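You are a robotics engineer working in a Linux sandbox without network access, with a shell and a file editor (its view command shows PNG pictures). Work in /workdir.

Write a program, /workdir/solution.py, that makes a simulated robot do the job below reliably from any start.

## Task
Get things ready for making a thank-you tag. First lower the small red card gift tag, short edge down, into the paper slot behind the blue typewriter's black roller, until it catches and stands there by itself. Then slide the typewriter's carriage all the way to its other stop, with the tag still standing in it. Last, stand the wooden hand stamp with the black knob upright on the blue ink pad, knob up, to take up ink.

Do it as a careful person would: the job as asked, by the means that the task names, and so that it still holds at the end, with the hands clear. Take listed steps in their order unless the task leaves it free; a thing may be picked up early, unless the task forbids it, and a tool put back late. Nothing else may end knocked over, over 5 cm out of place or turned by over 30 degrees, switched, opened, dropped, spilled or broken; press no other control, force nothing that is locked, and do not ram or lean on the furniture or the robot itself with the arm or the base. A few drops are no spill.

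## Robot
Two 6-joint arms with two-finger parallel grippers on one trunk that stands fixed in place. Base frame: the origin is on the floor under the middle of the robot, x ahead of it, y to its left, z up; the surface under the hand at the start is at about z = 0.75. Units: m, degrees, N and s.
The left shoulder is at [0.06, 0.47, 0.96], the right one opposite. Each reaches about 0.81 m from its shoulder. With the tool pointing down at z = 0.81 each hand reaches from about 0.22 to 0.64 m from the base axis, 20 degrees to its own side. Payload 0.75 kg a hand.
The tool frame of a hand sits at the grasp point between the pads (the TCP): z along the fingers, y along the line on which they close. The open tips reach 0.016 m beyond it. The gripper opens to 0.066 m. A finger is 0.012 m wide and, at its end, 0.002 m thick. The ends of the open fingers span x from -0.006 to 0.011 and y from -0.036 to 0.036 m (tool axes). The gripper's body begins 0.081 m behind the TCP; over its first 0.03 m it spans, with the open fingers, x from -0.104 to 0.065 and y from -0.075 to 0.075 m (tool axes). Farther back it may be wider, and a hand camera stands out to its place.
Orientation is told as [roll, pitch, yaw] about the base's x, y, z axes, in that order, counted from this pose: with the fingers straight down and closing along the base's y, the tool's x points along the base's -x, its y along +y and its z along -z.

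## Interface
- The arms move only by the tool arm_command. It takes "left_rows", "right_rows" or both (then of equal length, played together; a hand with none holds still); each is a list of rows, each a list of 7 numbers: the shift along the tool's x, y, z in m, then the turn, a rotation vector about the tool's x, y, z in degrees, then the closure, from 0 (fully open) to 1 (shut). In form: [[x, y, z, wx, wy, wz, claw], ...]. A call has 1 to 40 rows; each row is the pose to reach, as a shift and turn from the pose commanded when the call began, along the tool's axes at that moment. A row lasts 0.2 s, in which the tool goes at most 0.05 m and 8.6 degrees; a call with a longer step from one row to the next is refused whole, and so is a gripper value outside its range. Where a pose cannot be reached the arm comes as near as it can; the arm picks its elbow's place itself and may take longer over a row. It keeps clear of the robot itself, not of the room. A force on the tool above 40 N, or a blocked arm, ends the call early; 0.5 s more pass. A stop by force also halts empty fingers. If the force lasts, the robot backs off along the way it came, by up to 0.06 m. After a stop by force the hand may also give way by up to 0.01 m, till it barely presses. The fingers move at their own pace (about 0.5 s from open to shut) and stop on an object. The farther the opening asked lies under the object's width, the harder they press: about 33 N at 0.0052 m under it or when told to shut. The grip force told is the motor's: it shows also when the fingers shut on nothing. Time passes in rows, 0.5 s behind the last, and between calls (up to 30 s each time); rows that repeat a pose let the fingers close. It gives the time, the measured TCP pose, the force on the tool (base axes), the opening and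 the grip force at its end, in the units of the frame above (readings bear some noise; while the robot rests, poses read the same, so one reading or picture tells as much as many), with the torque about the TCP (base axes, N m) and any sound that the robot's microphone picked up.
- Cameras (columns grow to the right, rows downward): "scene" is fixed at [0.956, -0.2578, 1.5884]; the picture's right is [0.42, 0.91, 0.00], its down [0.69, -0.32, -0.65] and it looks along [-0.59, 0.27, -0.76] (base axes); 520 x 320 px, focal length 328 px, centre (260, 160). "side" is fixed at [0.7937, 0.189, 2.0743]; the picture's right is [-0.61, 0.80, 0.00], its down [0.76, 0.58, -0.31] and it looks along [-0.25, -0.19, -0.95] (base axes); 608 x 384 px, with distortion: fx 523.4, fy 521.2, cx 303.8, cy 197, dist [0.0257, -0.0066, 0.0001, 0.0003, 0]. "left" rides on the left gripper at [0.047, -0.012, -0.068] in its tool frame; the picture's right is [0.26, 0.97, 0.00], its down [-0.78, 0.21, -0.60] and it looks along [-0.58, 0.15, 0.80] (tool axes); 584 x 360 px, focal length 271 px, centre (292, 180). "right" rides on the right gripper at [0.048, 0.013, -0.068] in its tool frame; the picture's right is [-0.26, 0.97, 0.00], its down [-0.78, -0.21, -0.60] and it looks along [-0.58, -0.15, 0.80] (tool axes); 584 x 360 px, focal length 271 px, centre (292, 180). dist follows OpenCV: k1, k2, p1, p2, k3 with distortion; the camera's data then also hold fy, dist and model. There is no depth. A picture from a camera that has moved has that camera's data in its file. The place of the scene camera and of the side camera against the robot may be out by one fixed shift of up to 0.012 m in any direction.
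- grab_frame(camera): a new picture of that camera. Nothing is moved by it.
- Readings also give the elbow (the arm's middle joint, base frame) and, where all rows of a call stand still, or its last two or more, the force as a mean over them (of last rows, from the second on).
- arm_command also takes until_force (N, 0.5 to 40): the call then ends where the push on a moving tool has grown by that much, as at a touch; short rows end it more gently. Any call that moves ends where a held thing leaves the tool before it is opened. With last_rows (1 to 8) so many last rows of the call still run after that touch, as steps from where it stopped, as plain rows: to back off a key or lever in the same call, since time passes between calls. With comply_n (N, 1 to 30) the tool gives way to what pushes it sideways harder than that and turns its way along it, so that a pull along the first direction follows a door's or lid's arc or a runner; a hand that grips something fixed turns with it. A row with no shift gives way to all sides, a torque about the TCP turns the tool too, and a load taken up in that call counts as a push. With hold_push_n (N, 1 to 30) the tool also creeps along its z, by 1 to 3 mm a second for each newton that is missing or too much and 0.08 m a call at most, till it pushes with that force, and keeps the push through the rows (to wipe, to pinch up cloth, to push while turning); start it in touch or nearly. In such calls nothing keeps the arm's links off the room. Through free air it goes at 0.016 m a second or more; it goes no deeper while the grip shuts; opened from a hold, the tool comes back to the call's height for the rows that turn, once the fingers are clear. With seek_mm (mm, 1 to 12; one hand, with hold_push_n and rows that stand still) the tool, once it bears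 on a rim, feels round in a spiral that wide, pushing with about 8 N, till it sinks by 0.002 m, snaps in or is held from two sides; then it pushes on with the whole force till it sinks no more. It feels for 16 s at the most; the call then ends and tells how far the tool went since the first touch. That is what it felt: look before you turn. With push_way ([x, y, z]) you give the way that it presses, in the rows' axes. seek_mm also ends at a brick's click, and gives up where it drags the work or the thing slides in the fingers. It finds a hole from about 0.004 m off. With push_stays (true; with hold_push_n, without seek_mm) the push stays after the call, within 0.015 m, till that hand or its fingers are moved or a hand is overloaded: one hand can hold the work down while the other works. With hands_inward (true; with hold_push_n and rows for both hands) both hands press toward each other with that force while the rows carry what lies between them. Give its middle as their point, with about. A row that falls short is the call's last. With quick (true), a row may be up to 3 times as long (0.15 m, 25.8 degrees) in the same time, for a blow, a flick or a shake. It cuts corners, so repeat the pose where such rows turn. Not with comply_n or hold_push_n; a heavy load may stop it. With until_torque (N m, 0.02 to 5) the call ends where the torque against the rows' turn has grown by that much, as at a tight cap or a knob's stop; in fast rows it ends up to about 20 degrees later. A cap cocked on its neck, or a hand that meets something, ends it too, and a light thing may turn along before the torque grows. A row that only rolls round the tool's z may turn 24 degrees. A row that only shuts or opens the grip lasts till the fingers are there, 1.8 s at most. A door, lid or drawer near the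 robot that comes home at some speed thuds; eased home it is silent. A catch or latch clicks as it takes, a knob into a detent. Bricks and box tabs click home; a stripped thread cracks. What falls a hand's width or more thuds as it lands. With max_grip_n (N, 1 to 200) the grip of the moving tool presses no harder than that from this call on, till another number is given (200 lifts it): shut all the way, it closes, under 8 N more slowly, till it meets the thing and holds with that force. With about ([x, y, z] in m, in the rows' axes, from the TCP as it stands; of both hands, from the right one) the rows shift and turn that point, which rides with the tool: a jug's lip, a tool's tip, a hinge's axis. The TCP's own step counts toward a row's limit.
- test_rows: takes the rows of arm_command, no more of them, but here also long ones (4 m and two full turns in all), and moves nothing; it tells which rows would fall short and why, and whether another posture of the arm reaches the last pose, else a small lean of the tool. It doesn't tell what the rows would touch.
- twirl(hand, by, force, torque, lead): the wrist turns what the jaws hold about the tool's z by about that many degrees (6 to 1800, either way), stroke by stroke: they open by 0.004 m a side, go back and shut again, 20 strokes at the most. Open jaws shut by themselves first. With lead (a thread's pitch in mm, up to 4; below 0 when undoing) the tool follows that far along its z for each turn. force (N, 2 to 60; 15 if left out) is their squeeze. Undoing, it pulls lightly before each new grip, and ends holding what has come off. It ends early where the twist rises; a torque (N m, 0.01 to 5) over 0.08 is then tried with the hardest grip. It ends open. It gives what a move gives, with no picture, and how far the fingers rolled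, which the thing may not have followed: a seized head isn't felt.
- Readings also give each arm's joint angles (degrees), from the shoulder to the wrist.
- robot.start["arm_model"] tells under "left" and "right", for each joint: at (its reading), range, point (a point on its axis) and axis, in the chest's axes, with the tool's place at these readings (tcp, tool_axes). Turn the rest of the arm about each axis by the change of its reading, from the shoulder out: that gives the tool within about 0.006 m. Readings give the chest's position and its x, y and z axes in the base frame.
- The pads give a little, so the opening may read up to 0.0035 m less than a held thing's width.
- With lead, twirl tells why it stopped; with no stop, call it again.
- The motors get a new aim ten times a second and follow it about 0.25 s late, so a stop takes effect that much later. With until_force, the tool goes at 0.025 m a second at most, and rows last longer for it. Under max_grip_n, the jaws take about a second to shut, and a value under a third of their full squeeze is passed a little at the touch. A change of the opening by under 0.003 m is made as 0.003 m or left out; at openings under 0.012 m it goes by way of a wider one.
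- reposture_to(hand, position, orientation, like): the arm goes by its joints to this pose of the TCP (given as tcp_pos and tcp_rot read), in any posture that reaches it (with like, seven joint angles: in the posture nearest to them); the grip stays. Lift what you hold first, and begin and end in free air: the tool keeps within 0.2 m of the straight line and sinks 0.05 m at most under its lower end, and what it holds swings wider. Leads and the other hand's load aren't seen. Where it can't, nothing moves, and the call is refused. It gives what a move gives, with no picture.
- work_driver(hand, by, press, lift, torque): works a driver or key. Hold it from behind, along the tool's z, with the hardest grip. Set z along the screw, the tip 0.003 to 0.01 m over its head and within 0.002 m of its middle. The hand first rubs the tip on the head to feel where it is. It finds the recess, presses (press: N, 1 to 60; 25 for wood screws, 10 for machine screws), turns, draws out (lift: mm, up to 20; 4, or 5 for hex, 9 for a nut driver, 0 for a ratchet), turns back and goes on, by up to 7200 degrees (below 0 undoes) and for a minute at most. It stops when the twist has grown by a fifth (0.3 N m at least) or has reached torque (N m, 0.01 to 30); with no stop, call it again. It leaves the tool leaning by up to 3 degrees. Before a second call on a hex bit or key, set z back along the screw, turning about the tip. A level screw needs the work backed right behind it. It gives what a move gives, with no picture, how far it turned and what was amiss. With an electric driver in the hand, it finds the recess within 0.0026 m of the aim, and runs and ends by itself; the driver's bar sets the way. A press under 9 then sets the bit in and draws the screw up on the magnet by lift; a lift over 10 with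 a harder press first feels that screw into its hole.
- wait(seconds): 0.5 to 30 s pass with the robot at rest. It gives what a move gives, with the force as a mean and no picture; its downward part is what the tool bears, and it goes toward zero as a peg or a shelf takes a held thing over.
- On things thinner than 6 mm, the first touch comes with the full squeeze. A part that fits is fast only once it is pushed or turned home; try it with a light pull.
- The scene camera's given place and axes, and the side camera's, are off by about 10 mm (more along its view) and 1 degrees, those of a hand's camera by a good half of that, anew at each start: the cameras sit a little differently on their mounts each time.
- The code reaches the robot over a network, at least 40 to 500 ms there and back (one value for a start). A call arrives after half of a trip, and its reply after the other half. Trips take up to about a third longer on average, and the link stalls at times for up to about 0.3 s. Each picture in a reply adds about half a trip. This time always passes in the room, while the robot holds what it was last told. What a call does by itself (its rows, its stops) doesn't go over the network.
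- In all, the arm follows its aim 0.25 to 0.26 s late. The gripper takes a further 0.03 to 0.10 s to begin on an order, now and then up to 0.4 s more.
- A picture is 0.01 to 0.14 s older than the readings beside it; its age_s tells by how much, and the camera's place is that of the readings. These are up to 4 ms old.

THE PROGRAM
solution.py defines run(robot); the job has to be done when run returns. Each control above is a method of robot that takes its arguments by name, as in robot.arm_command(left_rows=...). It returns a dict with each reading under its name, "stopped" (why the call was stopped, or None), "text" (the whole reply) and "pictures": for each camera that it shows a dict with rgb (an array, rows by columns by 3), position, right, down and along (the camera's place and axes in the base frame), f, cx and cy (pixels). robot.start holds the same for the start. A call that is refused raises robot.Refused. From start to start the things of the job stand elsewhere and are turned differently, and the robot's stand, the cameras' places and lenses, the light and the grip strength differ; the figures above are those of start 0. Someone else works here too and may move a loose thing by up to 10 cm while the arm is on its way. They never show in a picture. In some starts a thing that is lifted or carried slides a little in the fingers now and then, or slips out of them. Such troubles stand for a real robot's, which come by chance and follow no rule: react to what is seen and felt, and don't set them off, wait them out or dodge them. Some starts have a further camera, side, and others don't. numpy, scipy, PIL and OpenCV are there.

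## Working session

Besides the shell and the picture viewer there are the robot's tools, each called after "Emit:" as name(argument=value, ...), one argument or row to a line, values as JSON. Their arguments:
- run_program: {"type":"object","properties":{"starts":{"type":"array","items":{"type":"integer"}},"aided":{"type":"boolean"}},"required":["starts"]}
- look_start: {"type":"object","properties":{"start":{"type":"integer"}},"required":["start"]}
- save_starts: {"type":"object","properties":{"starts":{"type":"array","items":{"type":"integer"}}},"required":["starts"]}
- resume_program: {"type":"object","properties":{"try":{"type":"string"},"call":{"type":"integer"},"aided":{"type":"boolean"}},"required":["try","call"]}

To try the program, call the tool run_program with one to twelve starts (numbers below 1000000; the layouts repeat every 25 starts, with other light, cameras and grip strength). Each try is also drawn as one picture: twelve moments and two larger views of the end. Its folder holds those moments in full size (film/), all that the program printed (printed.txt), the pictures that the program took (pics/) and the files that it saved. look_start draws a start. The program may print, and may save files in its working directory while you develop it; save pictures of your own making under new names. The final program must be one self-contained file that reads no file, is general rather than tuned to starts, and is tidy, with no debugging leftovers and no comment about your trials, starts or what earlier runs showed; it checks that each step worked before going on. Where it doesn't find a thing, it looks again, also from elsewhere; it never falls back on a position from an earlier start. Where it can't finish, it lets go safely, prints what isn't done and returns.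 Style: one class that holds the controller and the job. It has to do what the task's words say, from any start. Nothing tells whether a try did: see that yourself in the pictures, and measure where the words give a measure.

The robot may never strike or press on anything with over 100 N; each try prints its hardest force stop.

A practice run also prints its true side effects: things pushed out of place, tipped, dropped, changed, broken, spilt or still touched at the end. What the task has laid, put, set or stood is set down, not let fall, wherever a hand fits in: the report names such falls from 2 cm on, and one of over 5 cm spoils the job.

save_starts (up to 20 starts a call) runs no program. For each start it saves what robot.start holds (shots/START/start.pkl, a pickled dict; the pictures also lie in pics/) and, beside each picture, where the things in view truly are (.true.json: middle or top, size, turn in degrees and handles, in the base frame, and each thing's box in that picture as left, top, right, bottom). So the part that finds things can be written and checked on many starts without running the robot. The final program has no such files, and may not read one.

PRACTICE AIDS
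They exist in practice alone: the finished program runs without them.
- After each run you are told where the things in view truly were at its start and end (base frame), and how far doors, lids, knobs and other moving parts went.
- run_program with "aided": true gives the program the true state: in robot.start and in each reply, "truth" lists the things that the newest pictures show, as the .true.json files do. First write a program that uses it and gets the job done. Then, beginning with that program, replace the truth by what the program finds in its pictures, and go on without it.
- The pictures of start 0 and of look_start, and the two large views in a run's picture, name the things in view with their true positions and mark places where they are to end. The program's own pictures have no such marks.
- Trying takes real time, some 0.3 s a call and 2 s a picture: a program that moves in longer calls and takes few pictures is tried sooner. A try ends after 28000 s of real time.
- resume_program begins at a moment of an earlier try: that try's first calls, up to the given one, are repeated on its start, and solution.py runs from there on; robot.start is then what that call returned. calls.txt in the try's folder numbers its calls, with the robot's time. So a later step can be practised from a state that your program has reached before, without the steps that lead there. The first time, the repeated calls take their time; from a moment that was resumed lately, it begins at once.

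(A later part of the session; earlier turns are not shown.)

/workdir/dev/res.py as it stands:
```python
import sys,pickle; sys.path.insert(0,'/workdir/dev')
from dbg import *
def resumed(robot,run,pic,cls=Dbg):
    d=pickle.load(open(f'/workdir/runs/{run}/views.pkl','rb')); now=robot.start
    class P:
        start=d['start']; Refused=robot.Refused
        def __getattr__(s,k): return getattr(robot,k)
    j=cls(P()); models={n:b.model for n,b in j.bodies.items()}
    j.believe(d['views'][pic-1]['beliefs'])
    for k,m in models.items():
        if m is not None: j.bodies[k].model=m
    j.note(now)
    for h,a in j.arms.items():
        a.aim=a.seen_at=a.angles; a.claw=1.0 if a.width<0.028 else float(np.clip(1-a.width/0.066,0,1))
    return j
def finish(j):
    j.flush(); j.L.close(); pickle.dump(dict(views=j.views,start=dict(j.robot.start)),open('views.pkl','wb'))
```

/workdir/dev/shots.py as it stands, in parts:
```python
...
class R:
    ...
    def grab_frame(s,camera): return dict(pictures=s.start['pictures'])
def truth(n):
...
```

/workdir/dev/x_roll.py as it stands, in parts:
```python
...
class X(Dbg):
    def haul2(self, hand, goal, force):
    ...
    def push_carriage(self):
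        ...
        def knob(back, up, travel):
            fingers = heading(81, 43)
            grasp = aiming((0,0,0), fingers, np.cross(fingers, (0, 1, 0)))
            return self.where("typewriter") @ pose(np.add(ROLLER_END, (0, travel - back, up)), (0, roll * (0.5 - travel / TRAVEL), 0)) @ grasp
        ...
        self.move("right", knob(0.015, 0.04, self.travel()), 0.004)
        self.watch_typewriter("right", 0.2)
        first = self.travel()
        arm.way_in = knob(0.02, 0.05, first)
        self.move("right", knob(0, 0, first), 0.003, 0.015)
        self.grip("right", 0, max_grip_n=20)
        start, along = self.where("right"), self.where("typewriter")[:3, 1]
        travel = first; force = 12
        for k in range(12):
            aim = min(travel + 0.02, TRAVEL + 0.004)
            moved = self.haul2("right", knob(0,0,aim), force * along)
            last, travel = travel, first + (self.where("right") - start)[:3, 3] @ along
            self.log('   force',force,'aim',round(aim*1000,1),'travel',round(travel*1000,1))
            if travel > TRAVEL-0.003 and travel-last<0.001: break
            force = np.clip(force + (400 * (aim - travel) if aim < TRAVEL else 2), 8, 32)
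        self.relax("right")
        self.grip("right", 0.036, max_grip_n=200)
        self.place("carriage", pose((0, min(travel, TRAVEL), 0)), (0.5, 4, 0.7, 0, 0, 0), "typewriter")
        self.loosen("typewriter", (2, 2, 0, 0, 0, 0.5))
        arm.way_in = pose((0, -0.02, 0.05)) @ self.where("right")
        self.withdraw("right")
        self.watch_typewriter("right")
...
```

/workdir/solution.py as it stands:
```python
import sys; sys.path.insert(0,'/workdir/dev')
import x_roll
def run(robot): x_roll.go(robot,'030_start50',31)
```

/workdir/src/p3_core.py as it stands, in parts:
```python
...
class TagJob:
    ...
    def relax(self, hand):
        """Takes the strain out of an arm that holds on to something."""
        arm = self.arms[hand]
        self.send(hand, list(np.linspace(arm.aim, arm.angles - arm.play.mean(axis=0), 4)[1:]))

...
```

View /workdir/runs/031_start50/film.png

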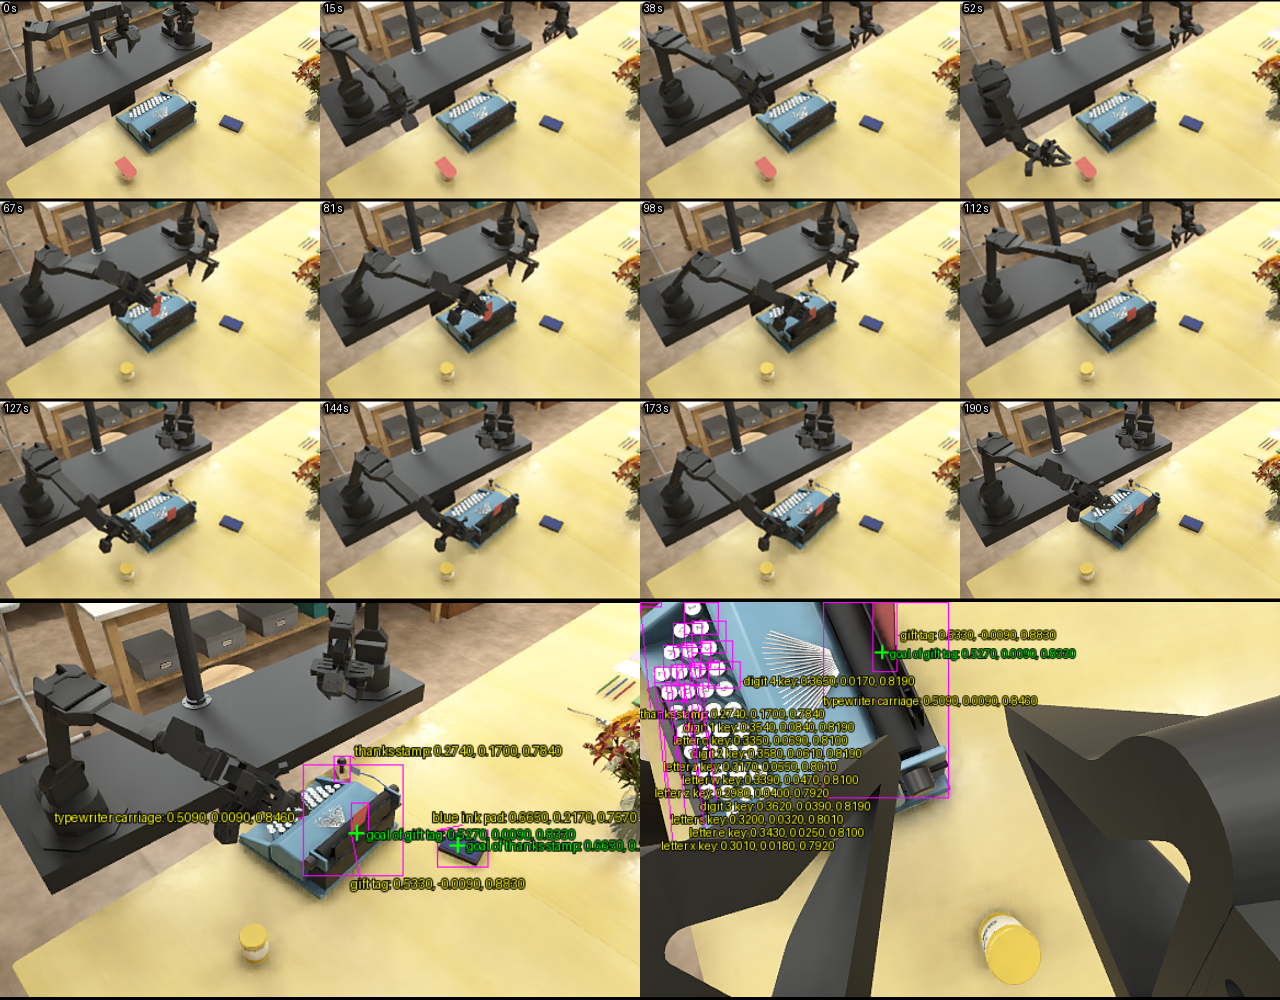

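```bash
cd /workdir; grep "TEXT" runs/031_start50/log.txt | head -2 | cut -c1-400; cat runs/031_start50/calls.txt | sed -n 66,80p; grep "refi tag\|refi stamp" runs/030_start50/log.txt | grep err | sed 's/.*err/err/' | cut -c1-42 | uniq | tr '\n' ';'; echo; grep "refi tag\|refi stamp" runs/018_start1/log.txt | grep err | sed 's/.*err/err/' | cut -c1-42 | uniq | tr '\n' ';'
python - <<'E'
s=open('/workdir/dev/x_roll.py').read()
s=s.replace('''        for k in range(12):''','''        def truth():
            r=self.robot.grab_frame(camera='scene')
            self.log('   TRUE',[(t['name'][-8:],t.get('top',t.get('centre')),t.get('yaw'),t.get('now')) for t in r['truth'] if 'typewriter' in t['name']],'w',arm.width,r['right_grasp_force'])
        truth()
        for k in range(10):
            moved = self.haul2("right", knob(0,0,first+min(0.02,0.004*(k+1))), 2.4*(k+1) * along); truth()
            if not moved: break
        for k in range(0):''')
s=s.replace('        self.relax("right")\n','        return\n')
open('/workdir/dev/x_roll2.py','w').write(s)
E
sed -i 's/x_roll/x_roll2/g' solution.py
```

```text
   TEXT ['stopped in row 10 (right hand): the force on the tool passed its limit at 40 N (the readings are from after the stop); the commanded pose is now the measured one']
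   TEXT ['stopped in row 7 (right hand): the force on the tool passed its limit at 40 N (the readings are from after the stop); the commanded pose is now the measured one']
66 118.7 s grab_frame
67 121.3 s reposture_to
68 123.3 s arm_command
69 123.5 s grab_frame
70 126.8 s arm_command
71 127.1 s grab_frame
72 131.8 s arm_command
73 134.1 s arm_command
74 136.7 s arm_command
75 140.0 s arm_command
76 143.7 s arm_command
77 145.8 s arm_command
78 147.9 s arm_command
79 150.0 s arm_command
80 154.3 s arm_command
err   1.3   0.1   0.2   0.1  -0.3  -0.1 | ;err  -1.3   0.2   0.2   0.4  -0.1  -2.2 | ;err  -1.2   0.3  -0.1   0.3  -0.1  -2.1 | ;err  -1.5   0.3   0.0   0.1  -0.1  -3.6 | ;err  -1.6   0.3   0.4  -0.0  -0.2  -4.0 | ;err  -2.0   0.3   0.9  -0.0  -0.4  -4.4 | ;err  -2.1   0.3   1.1  -0.1  -0.3  -4.2 | ;err  -2.0   0.3   0.6   0.0  -0.3  -4.3 | ;err  -2.4   0.3   0.4  -0.0  -0.3  -3.7 | ;err  -2.1   0.3   0.7  -0.0  -0.3  -4.3 | ;err  -2.0   0.3  -0.2   0.0  -0.2  -4.2 | ;err  -0.6   0.3  -0.4   0.2  -0.5  -4.8 | ;err  -0.2   0.4  -1.4   0.3  -0.4  -4.7 | ;err  -0.7   0.4  -1.3   0.2  -0.3  -4.8 | ;err  -1.2  -0.8  -0.7  -0.0  -0.4   0.4 | ;err  -1.7  -4.4  -1.0  -0.7  -7.7   1.3 | ;err  -0.4  -0.3  -1.0   1.1   0.2   0.4 | ;err  -0.3  -0.5  -1.2   1.1  -0.2  -0.1 | ;err  -0.2  -0.5  -1.3   1.1  -0.2  -0.1 | ;err  -0.3  -0.5  -1.3   1.2  -0.1  -0.1 | ;err  -2.1  -5.1  -1.4  -1.1  -7.8   0.8 | ;
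err  -0.2   0.1  -0.3   0.3  -0.4   0.6 | ;err   0.0   0.3  -1.7   0.2  -0.3   0.6 | ;err   0.3   0.3  -1.0   0.2  -0.5   0.6 | ;err   0.3   0.4  -1.9   0.1  -0.5   0.5 | ;err   0.3   0.5  -1.7   0.2  -0.6   0.4 | ;err   0.4   0.5  -1.5   0.1  -0.5   0.1 | ;err   0.3   0.4  -1.5   0.1  -0.6   0.2 | ;err   0.1   0.4  -1.5   0.0  -0.6   0.2 | ;err   0.4   0.4  -1.4   0.1  -0.5   0.2 | ;err   0.6   0.4  -1.5   0.1  -0.5   0.2 | ;err   0.4   0.4  -1.7   0.1  -0.4   0.2 | ;err   0.8   0.4  -2.4   0.2  -0.4   1.0 | ;err   0.3   0.4  -2.3   0.2  -0.3   0.3 | ;err  -0.4   0.0  -0.4   0.1   0.0   4.5 | ;err  -1.0   0.3   0.2   0.4  -0.8   0.5 | ;err   0.7  -1.2  -3.9  -0.1  -1.2   0.3 | ;err  -2.5 -29.8  -2.3  -0.9  -7.4   0.6 | ;err   1.0  -1.1  -4.0  -0.3  -1.0   0.1 | ;err   1.1  -1.1  -3.9  -0.4  -1.0   0.3 | ;err   1.3  -1.1  -4.2  -0.4  -0.9   0.1 | ;
```

Emit:
resume_program(
  try="030_start50",
  call=66,
  aided=true,
)

```text
start 50: the program ran to its end; ended at 133 s after 8 calls; force stops 0; side effects: typewriter carriage is still touched; typewriter carriage was not taken as far as it goes; picture: runs/032_start50/film.png
truly, at the start (base frame, m): gift tag middle [0.58, -0.33, 0.819], turned -90.0 degrees; typewriter paper slot top [0.536, -0.05, 0.833], turned -90.0 degrees; typewriter carriage middle [0.519, -0.048, 0.846], slid to 0.0 (shut 0.0, open 0.09); thanks stamp middle [0.274, 0.17, 0.784], turned 156.0 degrees; blue ink pad middle [0.665, 0.217, 0.757], turned 18.0 degrees; digit 8 key middle [0.378, -0.095, 0.819], slid to -0.0 (shut 0.0, open 0.009); digit 9 key middle [0.378, -0.117, 0.819], slid to -0.0 (shut 0.0, open 0.009); digit 7 key middle [0.378, -0.072, 0.819], slid to -0.0 (shut 0.0, open 0.009); letter i key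 middle [0.357, -0.106, 0.81], slid to -0.0 (shut 0.0, open 0.009); digit 0 key middle [0.378, -0.14, 0.819], slid to -0.0 (shut 0.0, open 0.009); letter u key middle [0.357, -0.084, 0.81], slid to -0.0 (shut 0.0, open 0.009); letter o key middle [0.357, -0.129, 0.81], slid to -0.0 (shut 0.0, open 0.009); digit 6 key middle [0.378, -0.05, 0.819], slid to -0.0 (shut 0.0, open 0.009); letter y key middle [0.357, -0.061, 0.81], slid to -0.0 (shut 0.0, open 0.009); letter p key middle [0.357, -0.151, 0.81], slid to -0.0 (shut 0.0, open 0.009); letter j key middle [0.336, -0.095, 0.801], slid to -0.0 (shut 0.0, open 0.009)
truly, at the end (base frame, m): gift tag middle [0.534, -0.055, 0.883], turned -90.0 degrees; typewriter paper slot top [0.536, -0.05, 0.833], turned -90.0 degrees; typewriter carriage middle [0.519, -0.048, 0.846], slid to 0.0002 (shut 0.0, open 0.09); thanks stamp middle [0.274, 0.17, 0.784], turned 156.0 degrees; blue ink pad middle [0.665, 0.217, 0.757], turned 18.0 degrees; gum arabic pot middle [0.58, -0.33, 0.784], turned -90.0 degrees; digit 0 key middle [0.378, -0.14, 0.819], slid to -0.0 (shut 0.0, open 0.009); digit 9 key middle [0.378, -0.117, 0.819], slid to -0.0 (shut 0.0, open 0.009); letter p key middle [0.357, -0.151, 0.81], slid to -0.0 (shut 0.0, open 0.009); digit 8 key middle [0.378, -0.095, 0.819], slid to -0.0 (shut 0.0, open 0.009); letter o key middle [0.357, -0.129, 0.81], slid to -0.0 (shut 0.0, open 0.009); typewriter middle [0.415, -0.05, 0.796], turned -90.0 degrees; letter i key middle [0.357, -0.106, 0.81], slid to -0.0 (shut 0.0, open 0.009); digit 7 key middle [0.378, -0.072, 0.819], slid to -0.0 (shut 0.0, open 0.009); letter l key middle [0.336, -0.14, 0.801], slid to -0.0 (shut 0.0, open 0.009); letter u key middle [0.357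, -0.084, 0.81], slid to -0.0 (shut 0.0, open 0.009)
truly, parts that move: typewriter carriage slides from 0 (shut) to 90 (open) mm: 0 at the start, 0 to 0.2 on the way, 0.2 at the end; digit 8 key slides from 0 (shut) to 9 (open) mm: -0 at the start, -0 to -0 on the way, -0 at the end; digit 9 key slides from 0 (shut) to 9 (open) mm: -0 at the start, -0 to -0 on the way, -0 at the end; digit 7 key slides from 0 (shut) to 9 (open) mm: -0 at the start, -0 to -0 on the way, -0 at the end; letter i key slides from 0 (shut) to 9 (open) mm: -0 at the start, -0 to -0 on the way, -0 at the end; digit 0 key slides from 0 (shut) to 9 (open) mm: -0 at the start, -0 to -0 on the way, -0 at the end; letter u key slides from 0 (shut) to 9 (open) mm: -0 at the start, -0 to -0 on the way, -0 at the end; letter o key slides from 0 (shut) to 9 (open) mm: -0 at the start, -0 to -0 on the way, -0 at the end
Traceback (most recent call last):
  File "/workdir/dev/x_roll2.py", line 59, in go
    try: j.push_carriage()
         ~~~~~~~~~~~~~~~^^
  File "/workdir/dev/x_roll2.py", line 39, in push_carriage
    truth()
    ~~~~~^^
  File "/workdir/dev/x_roll2.py", line 38, in truth
    self.log('   TRUE',[(t['name'][-8:],t.get('top',t.get('centre')),t.get('yaw'),t.get('now')) for t in r['truth'] if 'typewriter' in t['name']],'w',arm.width,r['right_grasp_force'])
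                                                                                                                                                                ~^^^^^^^^^^^^^^^^^^^^^
KeyError: 'right_grasp_force'
ROLL 13.905961749383254 [' 15.8  34.2  90.7  52.3  52.6  73.3', ' 21.8  34.1  91.3  55.6  43.4  70.6', ' 27.7  35.0  90.4  58.7  34.5  67.9']
r swing   513  -247  1006 | e  -1.3   0.4  -2.2 1.0 | q    11    21    82    43    71    88 | lag  0.27  0.21 -0.24 -0.79  0.38  0.04 | F     4     0     6  t 121
r grip 0.045 0.0454 0.1 F    -6    -1    -3
r glide   513  -222   896 | e  -1.9  -0.2  -0.0 0.3 | q    14    29    91    49    57    77 | lag -0.10 -0.19  0.14 -0.55  0.21  0.38 | F     3     0     6  t 127
r glide   514  -207   856 | e  -0.6   0.6  -1.2 0.3 | q    16    34    90    51    52    74 | lag -0.01  0.01  1.05 -0.53  0.09  0.06 | F   -15    -5     4  t 130
r grip 0 0.0257 20.6 F   -11    -6     5
```

```bash
cd /workdir; sed -i "s/,r\['right_grasp_force'\])/,self.reply['right_grasp_force'])/; s/t.get('yaw'),t.get('now'))/t.get('yaw'),t.get('tilt'),t.get('now'))/" dev/x_roll2.py
```

```text
(no output)
```

Emit:
resume_program(
  try="030_start50",
  call=66,
  aided=true,
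)

```text
start 50: the program ran to its end; ended at 155 s after 28 calls; force stops 0; side effects: typewriter carriage is still touched; typewriter carriage was not taken as far as it goes; picture: runs/033_start50/film.png
truly, at the start (base frame, m): gift tag middle [0.58, -0.33, 0.819], turned -90.0 degrees; typewriter paper slot top [0.536, -0.05, 0.833], turned -90.0 degrees; typewriter carriage middle [0.519, -0.048, 0.846], slid to 0.0 (shut 0.0, open 0.09); thanks stamp middle [0.274, 0.17, 0.784], turned 156.0 degrees; blue ink pad middle [0.665, 0.217, 0.757], turned 18.0 degrees; digit 8 key middle [0.378, -0.095, 0.819], slid to -0.0 (shut 0.0, open 0.009); digit 9 key middle [0.378, -0.117, 0.819], slid to -0.0 (shut 0.0, open 0.009); digit 7 key middle [0.378, -0.072, 0.819], slid to -0.0 (shut 0.0, open 0.009); letter i key middle [0.357, -0.106, 0.81], slid to -0.0 (shut 0.0, open 0.009); digit 0 key middle [0.378, -0.14, 0.819], slid to -0.0 (shut 0.0, open 0.009); letter u key middle [0.357, -0.084, 0.81], slid to -0.0 (shut 0.0, open 0.009); letter o key middle [0.357, -0.129, 0.81], slid to -0.0 (shut 0.0, open 0.009); digit 6 key middle [0.378, -0.05, 0.819], slid to -0.0 (shut 0.0, open 0.009); letter y key middle [0.357, -0.061, 0.81], slid to -0.0 (shut 0.0, open 0.009); letter p key middle [0.357, -0.151, 0.81], slid to -0.0 (shut 0.0, open 0.009); letter j key middle [0.336, -0.095, 0.801], slid to -0.0 (shut 0.0, open 0.009)
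truly, at the end (base frame, m): gift tag middle [0.534, -0.04, 0.883], turned -90.0 degrees; typewriter paper slot top [0.536, -0.035, 0.833], turned -90.0 degrees; typewriter carriage middle [0.519, -0.033, 0.846], slid to 0.0148 (shut 0.0, open 0.09); thanks stamp middle [0.274, 0.17, 0.784], turned 156.0 degrees; blue ink pad middle [0.665, 0.217, 0.757], turned 18.0 degrees; digit 0 key middle [0.378, -0.14, 0.819], slid to -0.0 (shut 0.0, open 0.009); digit 9 key middle [0.378, -0.117, 0.819], slid to -0.0 (shut 0.0, open 0.009); letter p key middle [0.357, -0.151, 0.81], slid to -0.0 (shut 0.0, open 0.009); gum arabic pot middle [0.58, -0.33, 0.784], turned -90.0 degrees; typewriter middle [0.415, -0.05, 0.796], turned -90.0 degrees; digit 8 key middle [0.378, -0.095, 0.819], slid to -0.0 (shut 0.0, open 0.009); letter o key middle [0.357, -0.129, 0.81], slid to -0.0 (shut 0.0, open 0.009); letter i key middle [0.357, -0.106, 0.81], slid to -0.0 (shut 0.0, open 0.009); digit 7 key middle [0.378, -0.072, 0.819], slid to -0.0 (shut 0.0, open 0.009); letter l key middle [0.336, -0.14, 0.801], slid to -0.0 (shut 0.0, open 0.009); letter u key middle [0.357, -0.084, 0.81], slid to -0.0 (shut 0.0, open 0.009)
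truly, parts that move: typewriter carriage slides from 0 (shut) to 90 (open) mm: 0 at the start, 0 to 14.8 on the way, 14.8 at the end; digit 8 key slides from 0 (shut) to 9 (open) mm: -0 at the start, -0 to -0 on the way, -0 at the end; digit 9 key slides from 0 (shut) to 9 (open) mm: -0 at the start, -0 to -0 on the way, -0 at the end; digit 7 key slides from 0 (shut) to 9 (open) mm: -0 at the start, -0 to -0 on the way, -0 at the end; letter i key slides from 0 (shut) to 9 (open) mm: -0 at the start, -0 to -0 on the way, -0 at the end; digit 0 key slides from 0 (shut) to 9 (open) mm: -0 at the start, -0 to -0 on the way, -0 at the end; letter u key slides from 0 (shut) to 9 (open) mm: -0 at the start, -0 to -0 on the way, -0 at the end; letter o key slides from 0 (shut) to 9 (open) mm: -0 at the start, -0 to -0 on the way, -0 at the end
.27  0.35 -1.80  0.87  0.31 | F     4   -18     8 M -0.12  0.39  0.41 t 143
   TRUE [('per slot', [0.536, -0.043, 0.833], -90.0, None, None), ('carriage', [0.519, -0.041, 0.846], None, None, 0.0065), ('pewriter', [0.415, -0.05, 0.796], -90.0, 0, None)] w 0.0257 19.9
r haul   514  -187   856 | e   0.1  -6.9  -2.1 1.0 | q    18    34    91    52    49    74 | lag -2.87  1.20  0.45 -1.96  0.79  0.56 | F     4   -19     7 M -0.23  0.47  0.45 t 145
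   TRUE [('per slot', [0.536, -0.039, 0.833], -90.0, None, None), ('carriage', [0.519, -0.037, 0.846], None, None, 0.0108), ('pewriter', [0.415, -0.05, 0.796], -90.0, 0, None)] w 0.0257 20.0
r haul   514  -187   856 | e  -0.2  -6.2  -2.2 0.8 | q    18    34    91    52    49    73 | lag -3.13  1.14  0.63 -1.89  0.49  0.41 | F    -3   -22     4 M  0.08  0.23  0.13 t 147
   TRUE [('per slot', [0.536, -0.038, 0.833], -90.0, None, None), ('carriage', [0.519, -0.036, 0.846], None, None, 0.0116), ('pewriter', [0.415, -0.05, 0.796], -90.0, 0, None)] w 0.0257 19.7
r haul   514  -187   856 | e   0.2  -5.5  -2.1 0.9 | q    18    34    91    52    49    74 | lag -3.46  1.23  0.47 -2.03  0.42  0.53 | F    -8   -25     2 M  0.30  0.30  0.05 t 149
   TRUE [('per slot', [0.536, -0.038, 0.833], -90.0, None, None), ('carriage', [0.519, -0.036, 0.846], None, None, 0.0121), ('pewriter', [0.415, -0.05, 0.796], -90.0, 0, None)] w 0.0257 20.4
r haul   514  -187   856 | e  -0.1  -3.2  -2.1 0.9 | q    19    34    91    52    49    74 | lag -3.50  1.20  0.48 -2.26 -0.05  0.78 | F    -6   -24     1 M -0.12 -0.20 -0.38 t 151
   TRUE [('per slot', [0.536, -0.036, 0.833], -90.0, None, None), ('carriage', [0.519, -0.034, 0.846], None, None, 0.0144), ('pewriter', [0.415, -0.05, 0.796], -90.0, 0, None)] w 0.0257 19.7
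r haul   514  -187   856 | e  -0.1  -2.9  -2.0 0.9 | q    19    34    91    52    49    74 | lag -3.83  1.21  0.47 -2.35 -0.17  0.88 | F     1   -25     2 M -0.05  0.45  0.31 t 153
   TRUE [('per slot', [0.536, -0.035, 0.833], -90.0, None, None), ('carriage', [0.519, -0.033, 0.846], None, None, 0.0146), ('pewriter', [0.415, -0.05, 0.796], -90.0, 0, None)] w 0.0257 20.1
r haul   514  -187   856 | e  -0.2  -2.7  -2.0 0.9 | q    19    34    91    52    49    74 | lag -4.21  1.21  0.50 -2.42 -0.24  0.90 | F     3   -24     2 M -0.13  0.47  0.31 t 154
   TRUE [('per slot', [0.536, -0.035, 0.833], -90.0, None, None), ('carriage', [0.519, -0.033, 0.846], None, None, 0.0148), ('pewriter', [0.415, -0.05, 0.796], -90.0, 0, None)] w 0.0257 19.9
```

```bash
cd /workdir && cat build.sh && wc -l src/*.py && cat src/p0_head.py src/p3_core.py
```

```text
#!/bin/bash
cd /workdir; cat src/p0_head.py src/p1_vis.py src/p2_models.py src/p3_core.py src/p4_job.py > src/sol.py
   118 src/ctl.py
    59 src/p0_head.py
   223 src/p1_vis.py
   196 src/p2_models.py
   363 src/p3_core.py
   478 src/p4_job.py
  1319 src/sol.py
  2756 total
"""Stands a gift tag in a typewriter, slides the carriage across and stands a stamp on its ink pad.

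The things are found by fitting their shapes to the cameras' pictures. The same fits tell how far the hands
truly lie from their readings, so each grasp and each setting down is aimed by what a hand's camera just saw.
"""
from contextlib import suppress
from copy import copy
from functools import lru_cache
from types import SimpleNamespace

import cv2
import numpy as np
from scipy.ndimage import distance_transform_edt, map_coordinates
from scipy.spatial import ConvexHull
from scipy.spatial.transform import Rotation

TABLE, DARK, BLUE, WHITE, RED, NAVY, WOOD, OTHER = range(8)
EDGE_NOISE = 0.8  # pixels

HANDS = ("left", "right")
CARRIER = {"tag": "right", "stamp": "left"}
TRIES = 6
TOOL_DOWN = np.diag([-1.0, 1.0, -1.0])
FULL_OPENING = 0.066
JOINTS = [0, 1, 3, 4, 5, 6]  # the readings that belong to real joints
JOINT_DOUBT = (1.5, 1, 1.2, 3, 2.5, 3)  # degrees by which they may be off
FINGER_MIDDLE = (0.003, 0, 0)
JOINT_PLAY = ((-0.2, 0.1, -0.25, -0.3, -0.3, -0.15), (0.2, 2.1, 1.0, 0.1, 0.3, 0.2))  # degrees: rising, falling
PLAY_RANGE = np.array([0.2, 1.0, 0.8, 0.6, 0.5, 0.3])
JOINT_GIVE = np.array([0.38, 0.07, 0.08, 0.3, 0.45, 1.6])  # degrees for each N m
JOINT_ROOM = np.array([(10, 10, 38, 12, 6, 12), (-10, -10, -12, -12, -6, -12)])  # degrees kept from the limits

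TABLE_TOP = 0.75
POT_HEIGHT = 0.0687
SLOT_FLOOR, SLOT_LIP, SLOT_MOUTH = 0.083, 0.123, -0.001
SAFE_HEIGHT = 1.0  # the tool clears everything on the table here
TRAVEL = 0.09
ROLLER_END = (-0.022, -0.156, 0.104)
TAG_HALF = 0.05
KNOB_HEIGHT = 0.055
KNOB_OPENING = 0.044
PAD_HEIGHT = 0.015
PAD_SPOTS = [(x, y) for x in (0, 0.013, -0.013) for y in (0, 0.013, -0.013)]
TURNS = np.radians(np.arange(0, 360, 15))
KNOB_TILTS = (0, 20, -20, 35, -35, -43, -50)  # degrees; below 0 the hand's camera is on the upper side
SLIDES = {"tag": np.array([6, 0.6, 6, 1.2, 1.2, 10]),  # mm and degrees by which a thing may slide in the fingers
          "stamp": np.array([6, 1.5, 6, 6, 12, 12])}
LOOKOUTS = {"left": [(0.35, 0.25), (0.55, 0.25), (0.35, 0.42), (0.55, 0.42), (0.25, 0.15), (0.62, 0.12)],
            "right": [(0.52, -0.33), (0.42, -0.12), (0.4, -0.4), (0.6, -0.2), (0.55, -0.48)]}

# The share of a body's outline that has to show in a picture.
NEEDED = {"typewriter": 0.75, "carriage": 0.65, "tag": 0.65, "stamp": 0.52, "pad": 0.6, "left": 0.7, "right": 0.7}

# For each thing: its patches as (colour, height, radius), where they lie along its x, after how many degrees it
# looks the same again, and the heights at which it may rest.
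CLUES = {"typewriter": ([(BLUE, 0.07, 0.1)], -0.11, 360, [0]),
         "tag": ([(RED, 0.0, 0.03)], 0.0, 360, [POT_HEIGHT, 0]),
         "stamp": ([(WOOD, 0.015, 0.025), (DARK, 0.055, 0.014)], 0.0, 180, [0, PAD_HEIGHT]),
         "pad": ([(NAVY, 0.015, 0.04)], 0.0, 180, [0])}

class Trouble(Exception):
    """A step of the job cannot be finished."""


class TagJob:
    """Moves the arms, keeps track of where everything is, and does the job."""

    def __init__(self, robot):
        self.robot = robot
        start = robot.start
        chest = frame_from(start["chest position"], start["chest axes"])
        self.arms = {hand: make_arm(start["arm_model"][hand], chest) for hand in HANDS}
        self.fixed_cameras = [camera for camera in start["pictures"] if camera not in HANDS]
        models = {"typewriter": typewriter_model(), "carriage": carriage_model(), "tag": tag_model(),
                  "stamp": stamp_model(), "pad": pad_model()}
        names = [*HANDS, *(hand + " arm" for hand in HANDS), *(camera + " eye" for camera in start["pictures"]), *models]
        self.bodies = {name: SimpleNamespace(model=models.get(name), parent=None, anchor=None, home=None,
                                             slot=slice(6 * k, 6 * k + 6)) for k, name in enumerate(names)}
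        self.error = np.zeros(6 * len(names))
        self.spread = np.zeros((len(self.error),) * 2)
        self.dice, self.leniency = np.random.default_rng(0), 0.0
        self.note(start)
        for hand, arm in self.arms.items():
            arm.aim, arm.seen_at = arm.angles, arm.angles
            self.doubt_arm(hand)
        for camera, picture in start["pictures"].items():
            stated = make_view(picture).stated
            if camera in HANDS:
                self.place(camera + " eye", inverse(self.arms[camera].read) @ stated, (5, 4, 6, 0.6, 0.6, 0.6), camera)
            else:
                self.place(camera + " eye", stated, (12, 12, 12, 1, 1, 1))

    # ------------------------------------------------------------ moving

    def note(self, reply):
        """Takes in the readings of a reply."""
        self.reply = reply
        for hand, arm in self.arms.items():
            turn = Rotation.from_euler("xyz", reply[hand + "_tcp_rot"], degrees=True).as_matrix() @ TOOL_DOWN
            arm.read = pose(reply[hand + "_tcp_pos"], turn)
            arm.angles = solve(arm, arm.read, np.array(reply[hand + "_joint angles"])[JOINTS])[0]
            arm.width, arm.force = reply[hand + "_width"], np.array(reply[hand + "_wrist_force"])

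    def reach(self, hand, goal, near):
        """The joint readings, near the given ones, at which the hand truly is at a pose, and whether it gets there."""
        offsets = self.error[self.bodies[hand + " arm"].slot]
        angles, reached = solve(self.arms[hand], goal @ inverse(self.on_parent(hand, self.error)), near + offsets)
        return angles - offsets, reached

    def posture(self, hand, goal, near=None):
        """Joint angles for a pose with room to spare at every joint, close to the given ones; None if there are none."""
        arm = self.arms[hand]
        near = arm.angles if near is None else near
        angles, reached = self.reach(hand, goal, np.r_[np.clip(near[:3], (-40, 0, 60), (60, 40, 130)), near[3:]])
        if not reached:
            angles, reached = self.reach(hand, goal, np.array([15.0, 20, 100, 0, 60, 0]))
        found = []
        for flip in (0, 1) if reached else ():
            option = angles * [1, 1, 1, 1, 1 - 2 * flip, 1] + [0, 0, 0, 180 * flip, 0, 180 * flip]
            option[[3, 5]] = (option[[3, 5]] + 180) % 360 - 180
            option, fine = self.reach(hand, goal, option)
            if fine and np.allclose(option, np.clip(option, *(arm.limits + JOINT_ROOM))):
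                found.append(option)
        return min(found, key=lambda option: np.abs(option - near).sum() + abs(option[3]), default=None)

    def swing(self, hand, goal, angles=None):
        """Goes to a pose in free air by the joints, in shorter hops where the arm refuses a long one."""
        arm = self.arms[hand]
        angles = self.posture(hand, goal) if angles is None else angles
        if angles is None:
            raise Trouble(f"the {hand} hand cannot reach {goal[:3, 3].round(2)}")
        hops = [angles]
        while hops:
            tool = forward(arm, hops[-1])[0]
            turn = Rotation.from_matrix(tool[:3, :3] @ TOOL_DOWN).as_euler("xyz", degrees=True)
            try:
                self.note(self.robot.reposture_to(hand=hand, position=tool[:3, 3].tolist(), orientation=turn.tolist(),
                                                  like=np.insert(hops[-1], 2, 0).tolist()))
            except self.robot.Refused as refusal:
                if np.abs(hops[-1] - arm.angles).max() < 12:
                    raise Trouble(f"the {hand} arm refused to move: {refusal}")
                hops.append(0.55 * arm.angles + 0.45 * hops[-1])
                continue
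            arm.aim = hops.pop()
            if self.reply["stopped"]:
                arm.aim = arm.angles
                raise Trouble(f"the {hand} hand was stopped: {self.reply['stopped']}")

    def send(self, hand, aims, **options):
        """Commands these joint angles one after the other, as rows; tells whether they all ran."""
        arm = self.arms[hand]
        steps = []
        for last, aim in zip([arm.aim, *aims], aims):
            far, turn = gap(forward(arm, last)[0], forward(arm, aim)[0])
            steps.extend(np.linspace(last, aim, int(max(far / 0.04, turn / 7)) + 2)[1:])
        for first in range(0, len(steps), 40):
            origin = inverse(forward(arm, arm.aim)[0])
            frames = [origin @ forward(arm, aim)[0] for aim in steps[first:first + 40]]
            rows = [np.r_[frame[:3, 3], np.degrees(turn_of(frame)), arm.claw].tolist() for frame in frames]
            self.note(self.robot.arm_command(**{hand + "_rows": rows}, **options))
            if self.reply["stopped"] or "out of reach" in self.reply["text"]:
                arm.aim = arm.angles
                return False
            arm.aim = steps[first + len(rows) - 1]
        _, points, axes = forward(arm, arm.angles)
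        felt = JOINT_GIVE[0] * np.cross(axes[0], points[4] - points[0]) @ arm.force
        if abs(arm.angles[0] - arm.aim[0] - felt) > 1.3:  # under a high load the arm may give way unasked
            arm.aim = arm.angles - (felt, 0, 0, 0, 0, 0)
        return True

    def glide(self, hand, goal, pace=0.03, free=True):
        """Goes straight to a pose, leading each joint by the play that its friction causes; like send."""
        arm = self.arms[hand]
        origin = self.where(hand)
        far, turn = gap(origin, goal)
        angles = turned_at = arm.angles
        lag, way, aims = arm.angles - arm.aim, np.zeros(6), []
        for share in np.linspace(0, 1, int(max(far, turn / 220) / pace) + 2)[1:]:
            angles, reached = self.reach(hand, between(origin, goal, share), angles)
            if not reached:
                raise Trouble(f"the {hand} hand cannot reach {goal[:3, 3].round(2)}")
            moves = np.abs(angles - turned_at) > 0.08
            way = np.where(moves, np.sign(angles - turned_at), way)
            turned_at = np.where(moves, angles, turned_at)
            lag = np.where(moves, np.where(way > 0, *arm.play), lag)
            aims.append(angles - lag)
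        done = self.send(hand, aims)
        if done and free:
            learned = arm.play + 0.6 * np.array([way > 0, way < 0]) * (arm.angles - arm.aim - arm.play)
            arm.play = JOINT_PLAY + np.clip(learned - JOINT_PLAY, -PLAY_RANGE, PLAY_RANGE)
        return done

    def move(self, hand, goal, within=0.01, pace=0.03):
        """Goes straight to a pose in free air and corrects until it is within that distance."""
        for _ in range(5):
            if not self.glide(hand, goal, pace):
                raise Trouble(f"the {hand} hand was stopped: {self.reply['stopped']}")
            far, turn = gap(self.where(hand), goal)
            if far + 0.001 * turn < within:
                return

    def haul(self, hand, goal, force):
        """Draws what is held to a pose, leading each joint by its play and by what the force takes, then eases off."""
        arm = self.arms[hand]
        angles = self.reach(hand, goal, arm.angles)[0]
        tool, points, axes = forward(arm, angles)
        way = solve(arm, pose(0.006 * unit(force)) @ tool, angles)[0] - angles
        aim = angles - np.where(way > 0, *arm.play) + JOINT_GIVE * (np.cross(axes, tool[:3, 3] - points) @ force)
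        rows = int(gap(forward(arm, arm.aim)[0], forward(arm, aim)[0])[0] / 0.005) + 2
        return self.send(hand, [*np.linspace(arm.aim, aim, rows + 1)[1:], aim, aim, aim - way])

    def relax(self, hand):
        """Takes the strain out of an arm that holds on to something."""
        arm = self.arms[hand]
        self.send(hand, list(np.linspace(arm.aim, arm.angles - arm.play.mean(axis=0), 4)[1:]))

    def withdraw(self, hand):
        """Takes a hand out by the way it came in, and up to where it and its load clear everything."""
        arm = self.arms[hand]
        way_in, arm.way_in = arm.way_in, None
        if way_in is not None:
            self.move(hand, way_in, pace=0.015)
        rise = SAFE_HEIGHT + 0.04 * (self.bodies["tag"].parent == hand) - self.where(hand)[2, 3]
        if rise > 0.015:
            self.move(hand, pose((0, 0, rise)) @ self.where(hand))

    def park(self, hand):
        self.withdraw(hand)
        self.swing(hand, aiming((0.38, 0.42 if hand == "left" else -0.42, SAFE_HEIGHT), heading(0, 0), (0, 1, 0)))

    def grip(self, hand, width, **options):
        arm = self.arms[hand]
        arm.claw = float(np.clip(1 - width / FULL_OPENING, 0, 1))
        self.send(hand, [arm.aim] * 4, **options)

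    # ------------------------------------------------------------ knowing where things are
    # Each body has a pose in its parent's frame, and one Kalman filter holds the errors of all these poses
    # (mm and degrees). An arm's errors are the offsets of its six joint readings.

    def on_parent(self, name, error):
        body = self.bodies[name]
        error = error[body.slot]
        if name.endswith(" arm"):
            arm = self.arms[name.split()[0]]
            return forward(arm, arm.angles + error)[0]
        return pose(error[:3] / 1000) @ body.anchor @ pose(turn=np.radians(error[3:]))

    def where(self, name):
        """The pose of a body in the base frame."""
        parent, own = self.bodies[name].parent, self.on_parent(name, self.error)
        return self.where(parent) @ own if parent else own

    def place(self, name, anchor, doubt, parent=None):
        """Sets a body's pose anew; doubt is in mm along the parent's axes and degrees about its own."""
        body = self.bodies[name]
        body.anchor, body.parent = anchor, parent
        self.error[body.slot] = self.spread[body.slot] = self.spread[:, body.slot] = 0
        self.loosen(name, doubt)

    def loosen(self, name, doubt):
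        slot = self.bodies[name].slot
        self.spread[slot, slot] += np.diag(np.square(doubt))

    def doubt_arm(self, hand):
        """Forgets what has been learnt about an arm's errors."""
        self.place(hand + " arm", None, JOINT_DOUBT)
        self.place(hand, pose(FINGER_MIDDLE), (1, 1, 2, 0.4, 0.6, 0.3), hand + " arm")

    def known(self, name):
        return self.bodies[name].anchor is not None

    def beliefs(self):
        return self.error.copy(), self.spread.copy(), {name: copy(body) for name, body in self.bodies.items()}

    def believe(self, beliefs):
        self.error, self.spread = beliefs[0].copy(), beliefs[1].copy()
        self.bodies = {name: copy(body) for name, body in beliefs[2].items()}

    def picture(self, camera):
        """A new view; the hands' errors have drifted with their postures since the last one."""
        for hand, arm in self.arms.items():
            drift = np.sqrt(min(np.linalg.norm(arm.angles - arm.seen_at) / 100, 1) + 0.03)
            self.loosen(hand, drift * np.array([1.3, 1.3, 1.3, 0.3, 0.3, 0.3]))
            self.bodies[hand].model, arm.seen_at = gripper_model(max(arm.width, 0)), arm.angles
        view = make_view(self.robot.grab_frame(camera=camera)["pictures"][camera])
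        view.eye = camera + " eye"
        return view

    def seen_from(self, view, name):
        return inverse(self.where(view.eye)) @ self.where(name)

    def outline_of(self, view, name, points=400):
        """The outline that a body should show, with about so many points at most."""
        scene = [(body.model, self.seen_from(view, other)) for other, body in self.bodies.items()
                 if body.model is not None and self.known(other)]
        return outline(view, self.bodies[name].model, self.seen_from(view, name), scene, points)

    def slopes(self, view, name, points):
        """Pixels of a body's points, and how they change with each error."""
        eye, placed = inverse(self.where(view.eye)), apply(self.where(name), points)
        pixels = project(view, apply(eye, placed))
        slopes = np.zeros(pixels.shape + self.error.shape)
        for link, sign in ((name, 1), (view.eye, -1)):
            while link:
                body, undone = self.bodies[link], inverse(self.where(link))
                parent = self.where(body.parent) if body.parent else np.eye(4)
                for k in range(body.slot.start, body.slot.stop):
                    nudged = self.on_parent(link, self.error + 0.001 * (np.arange(len(self.error)) == k))
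                    moved = project(view, apply(eye @ parent @ nudged @ undone, placed))
                    slopes[..., k] += sign * (moved - pixels) / 0.001
                link = body.parent
        return pixels, slopes

    def correct(self, view, name, points, targets, normals, softness, prior):
        """Moves the errors so that points come to their targets along the normals; gives the spread that is left."""
        for _ in range(2):
            pixels, slopes = self.slopes(view, name, points)
            slopes = np.einsum("nak,na->nk", slopes, normals)
            miss = ((targets - pixels) * normals).sum(axis=1)
            weights = min(1, 60 / len(miss)) / (1 + (miss / softness) ** 2) / EDGE_NOISE ** 2
            spread = np.linalg.solve(np.eye(len(prior)) + self.spread @ (slopes.T * weights) @ slopes, self.spread)
            self.error = prior + spread @ (slopes.T * weights) @ (miss + slopes @ (self.error - prior))
        return (spread + spread.T) / 2

    def align(self, view, name):
        """Shifts and turns a body's outline onto the picture, as far as it is in doubt."""
        line = self.outline_of(view, name, 150)
        if len(line.points) < 8:
            return
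        slopes = self.slopes(view, name, line.points)[1].mean(axis=0)
        radius = np.clip(3 * np.sqrt(np.linalg.eigvalsh(slopes @ self.spread @ slopes.T)[-1]), 4, 80)
        centre, options = line.pixels.mean(axis=0), []
        for roll in np.radians([0, -3, 3, -6, 6] if radius > 12 else [0]):
            pixels = (line.pixels - centre) @ cv2.Rodrigues(np.array([0, 0, roll]))[0][:2, :2] + centre
            shift, score = best_shift(view, line, pixels, radius)
            options.append((score, pixels + shift))
        targets = max(options, key=lambda option: option[0])[1]
        self.correct(view, name, line.points, targets, line.out, 100, self.error)

    def settle(self, view, name, prior):
        """Draws a body's outline onto the nearest borders. Gives the share of it that shows, and the new spread."""
        share, spread = 0, self.spread
        for reach in (9, 6, 4, 3, 3):
            line = self.outline_of(view, name)
            offsets, clear = find_edges(view, line, reach)
            good = clear > 0.27
            if good.sum() < 10:
                return 0, spread
            share = line.weight @ (good & (np.abs(offsets) < line.slack))
            targets = line.pixels + offsets[:, None] * line.out
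            spread = self.correct(view, name, line.points[good], targets[good], line.out[good], reach / 4, prior)
        return share, spread

    def fit(self, view, name, needed=0.0, tries=8, discount=0.0):
        """Fits a body to a view. Gives the share of its outline that shows, or 0 and no change if that is too little."""
        prior, needed = self.error, max(needed, NEEDED[name] - max(discount, self.leniency))
        best = (0, prior, self.spread)
        for attempt in range(tries):
            self.error = self.dice.multivariate_normal(prior, 2 * self.spread, check_valid="ignore") if attempt else prior
            self.align(view, name)
            share, spread = self.settle(view, name, prior)
            if share > max(best[0], needed):
                best = (share, self.error, spread)
            if best[0] > 0.89 - 0.015 * attempt:
                break
        share, self.error, self.spread = best
        return share

    def refit(self, view, name, doubt):
        """Fits a body that has hardly shifted or, failing that, has shifted by about the doubt given; like fit."""
        before = self.beliefs()
        best, after = 0, before
        for scale in (0.15, 1):
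            self.believe(before)
            self.loosen(name, scale * np.array(doubt))
            share = self.fit(view, name, best + 0.05, 4)
            if share:
                best, after = share, self.beliefs()
            if best > 0.88:
                break
        self.believe(after)
        return best

    def over_pad(self, frame):
        return self.known("pad") and (np.abs((inverse(self.where("pad")) @ frame)[:2, 3]) < (0.052, 0.04)).all()

    def guesses(self, view, name, height):
        """Poses at this height in which a thing might stand in a view, each with a score."""
        clues, middle, period, _ = CLUES[name]
        eye, model = self.where(view.eye), self.bodies[name].model
        scene = [(self.bodies[hand].model, self.seen_from(view, hand)) for hand in HANDS]
        for x, y in patches(view, eye, [(colour, height + z, radius) for colour, z, radius in clues]):
            if name == "stamp" and self.over_pad(upright(x, y, 0, 0)) != (height > 0):
                continue
            for yaw in np.radians(np.arange(0, period, 15)):
                frame = upright(x, y, height, yaw) @ pose([-middle, 0, 0])
                seen = inverse(eye) @ frame
                line = outline(view, model, seen, scene + [(model, seen)], 120)
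                if len(line.points) >= 12:
                    radius = np.clip(0.7 * clues[0][2] * view.f / seen[2, 3], 4, 50)
                    shift, score = best_shift(view, line, line.pixels, radius)
                    ends = rays_at(view, line.pixels.mean(axis=0) + [[0, 0], shift]) @ eye[:3, :3].T
                    slide = np.diff(ends * (TABLE_TOP + height + clues[0][1] - eye[2, 3]) / ends[:, 2:], axis=0)[0]
                    yield score, pose(slide) @ frame

    def find(self, view, name, needed):
        """Searches a whole view for a thing. Gives its share like fit."""
        guesses = [guess for height in CLUES[name][3] for guess in self.guesses(view, name, height)]
        best, before = 0, self.beliefs()
        after = before
        for _, frame in sorted(guesses, key=lambda guess: -guess[0])[:4]:
            self.believe(before)
            self.place(name, frame, (10, 10, 2, 0.3, 0.3, 8))
            prior, spread = self.error, self.spread
            share = self.fit(view, name, needed, 2)
            if share > best:
                self.spread = spread
                self.loosen(name, (300, 300, 0, 0, 0, 90))  # the guess itself is no evidence
                self.spread = self.settle(view, name, prior)[1]
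                best, after = share, self.beliefs()
        self.believe(after)
        return best
```

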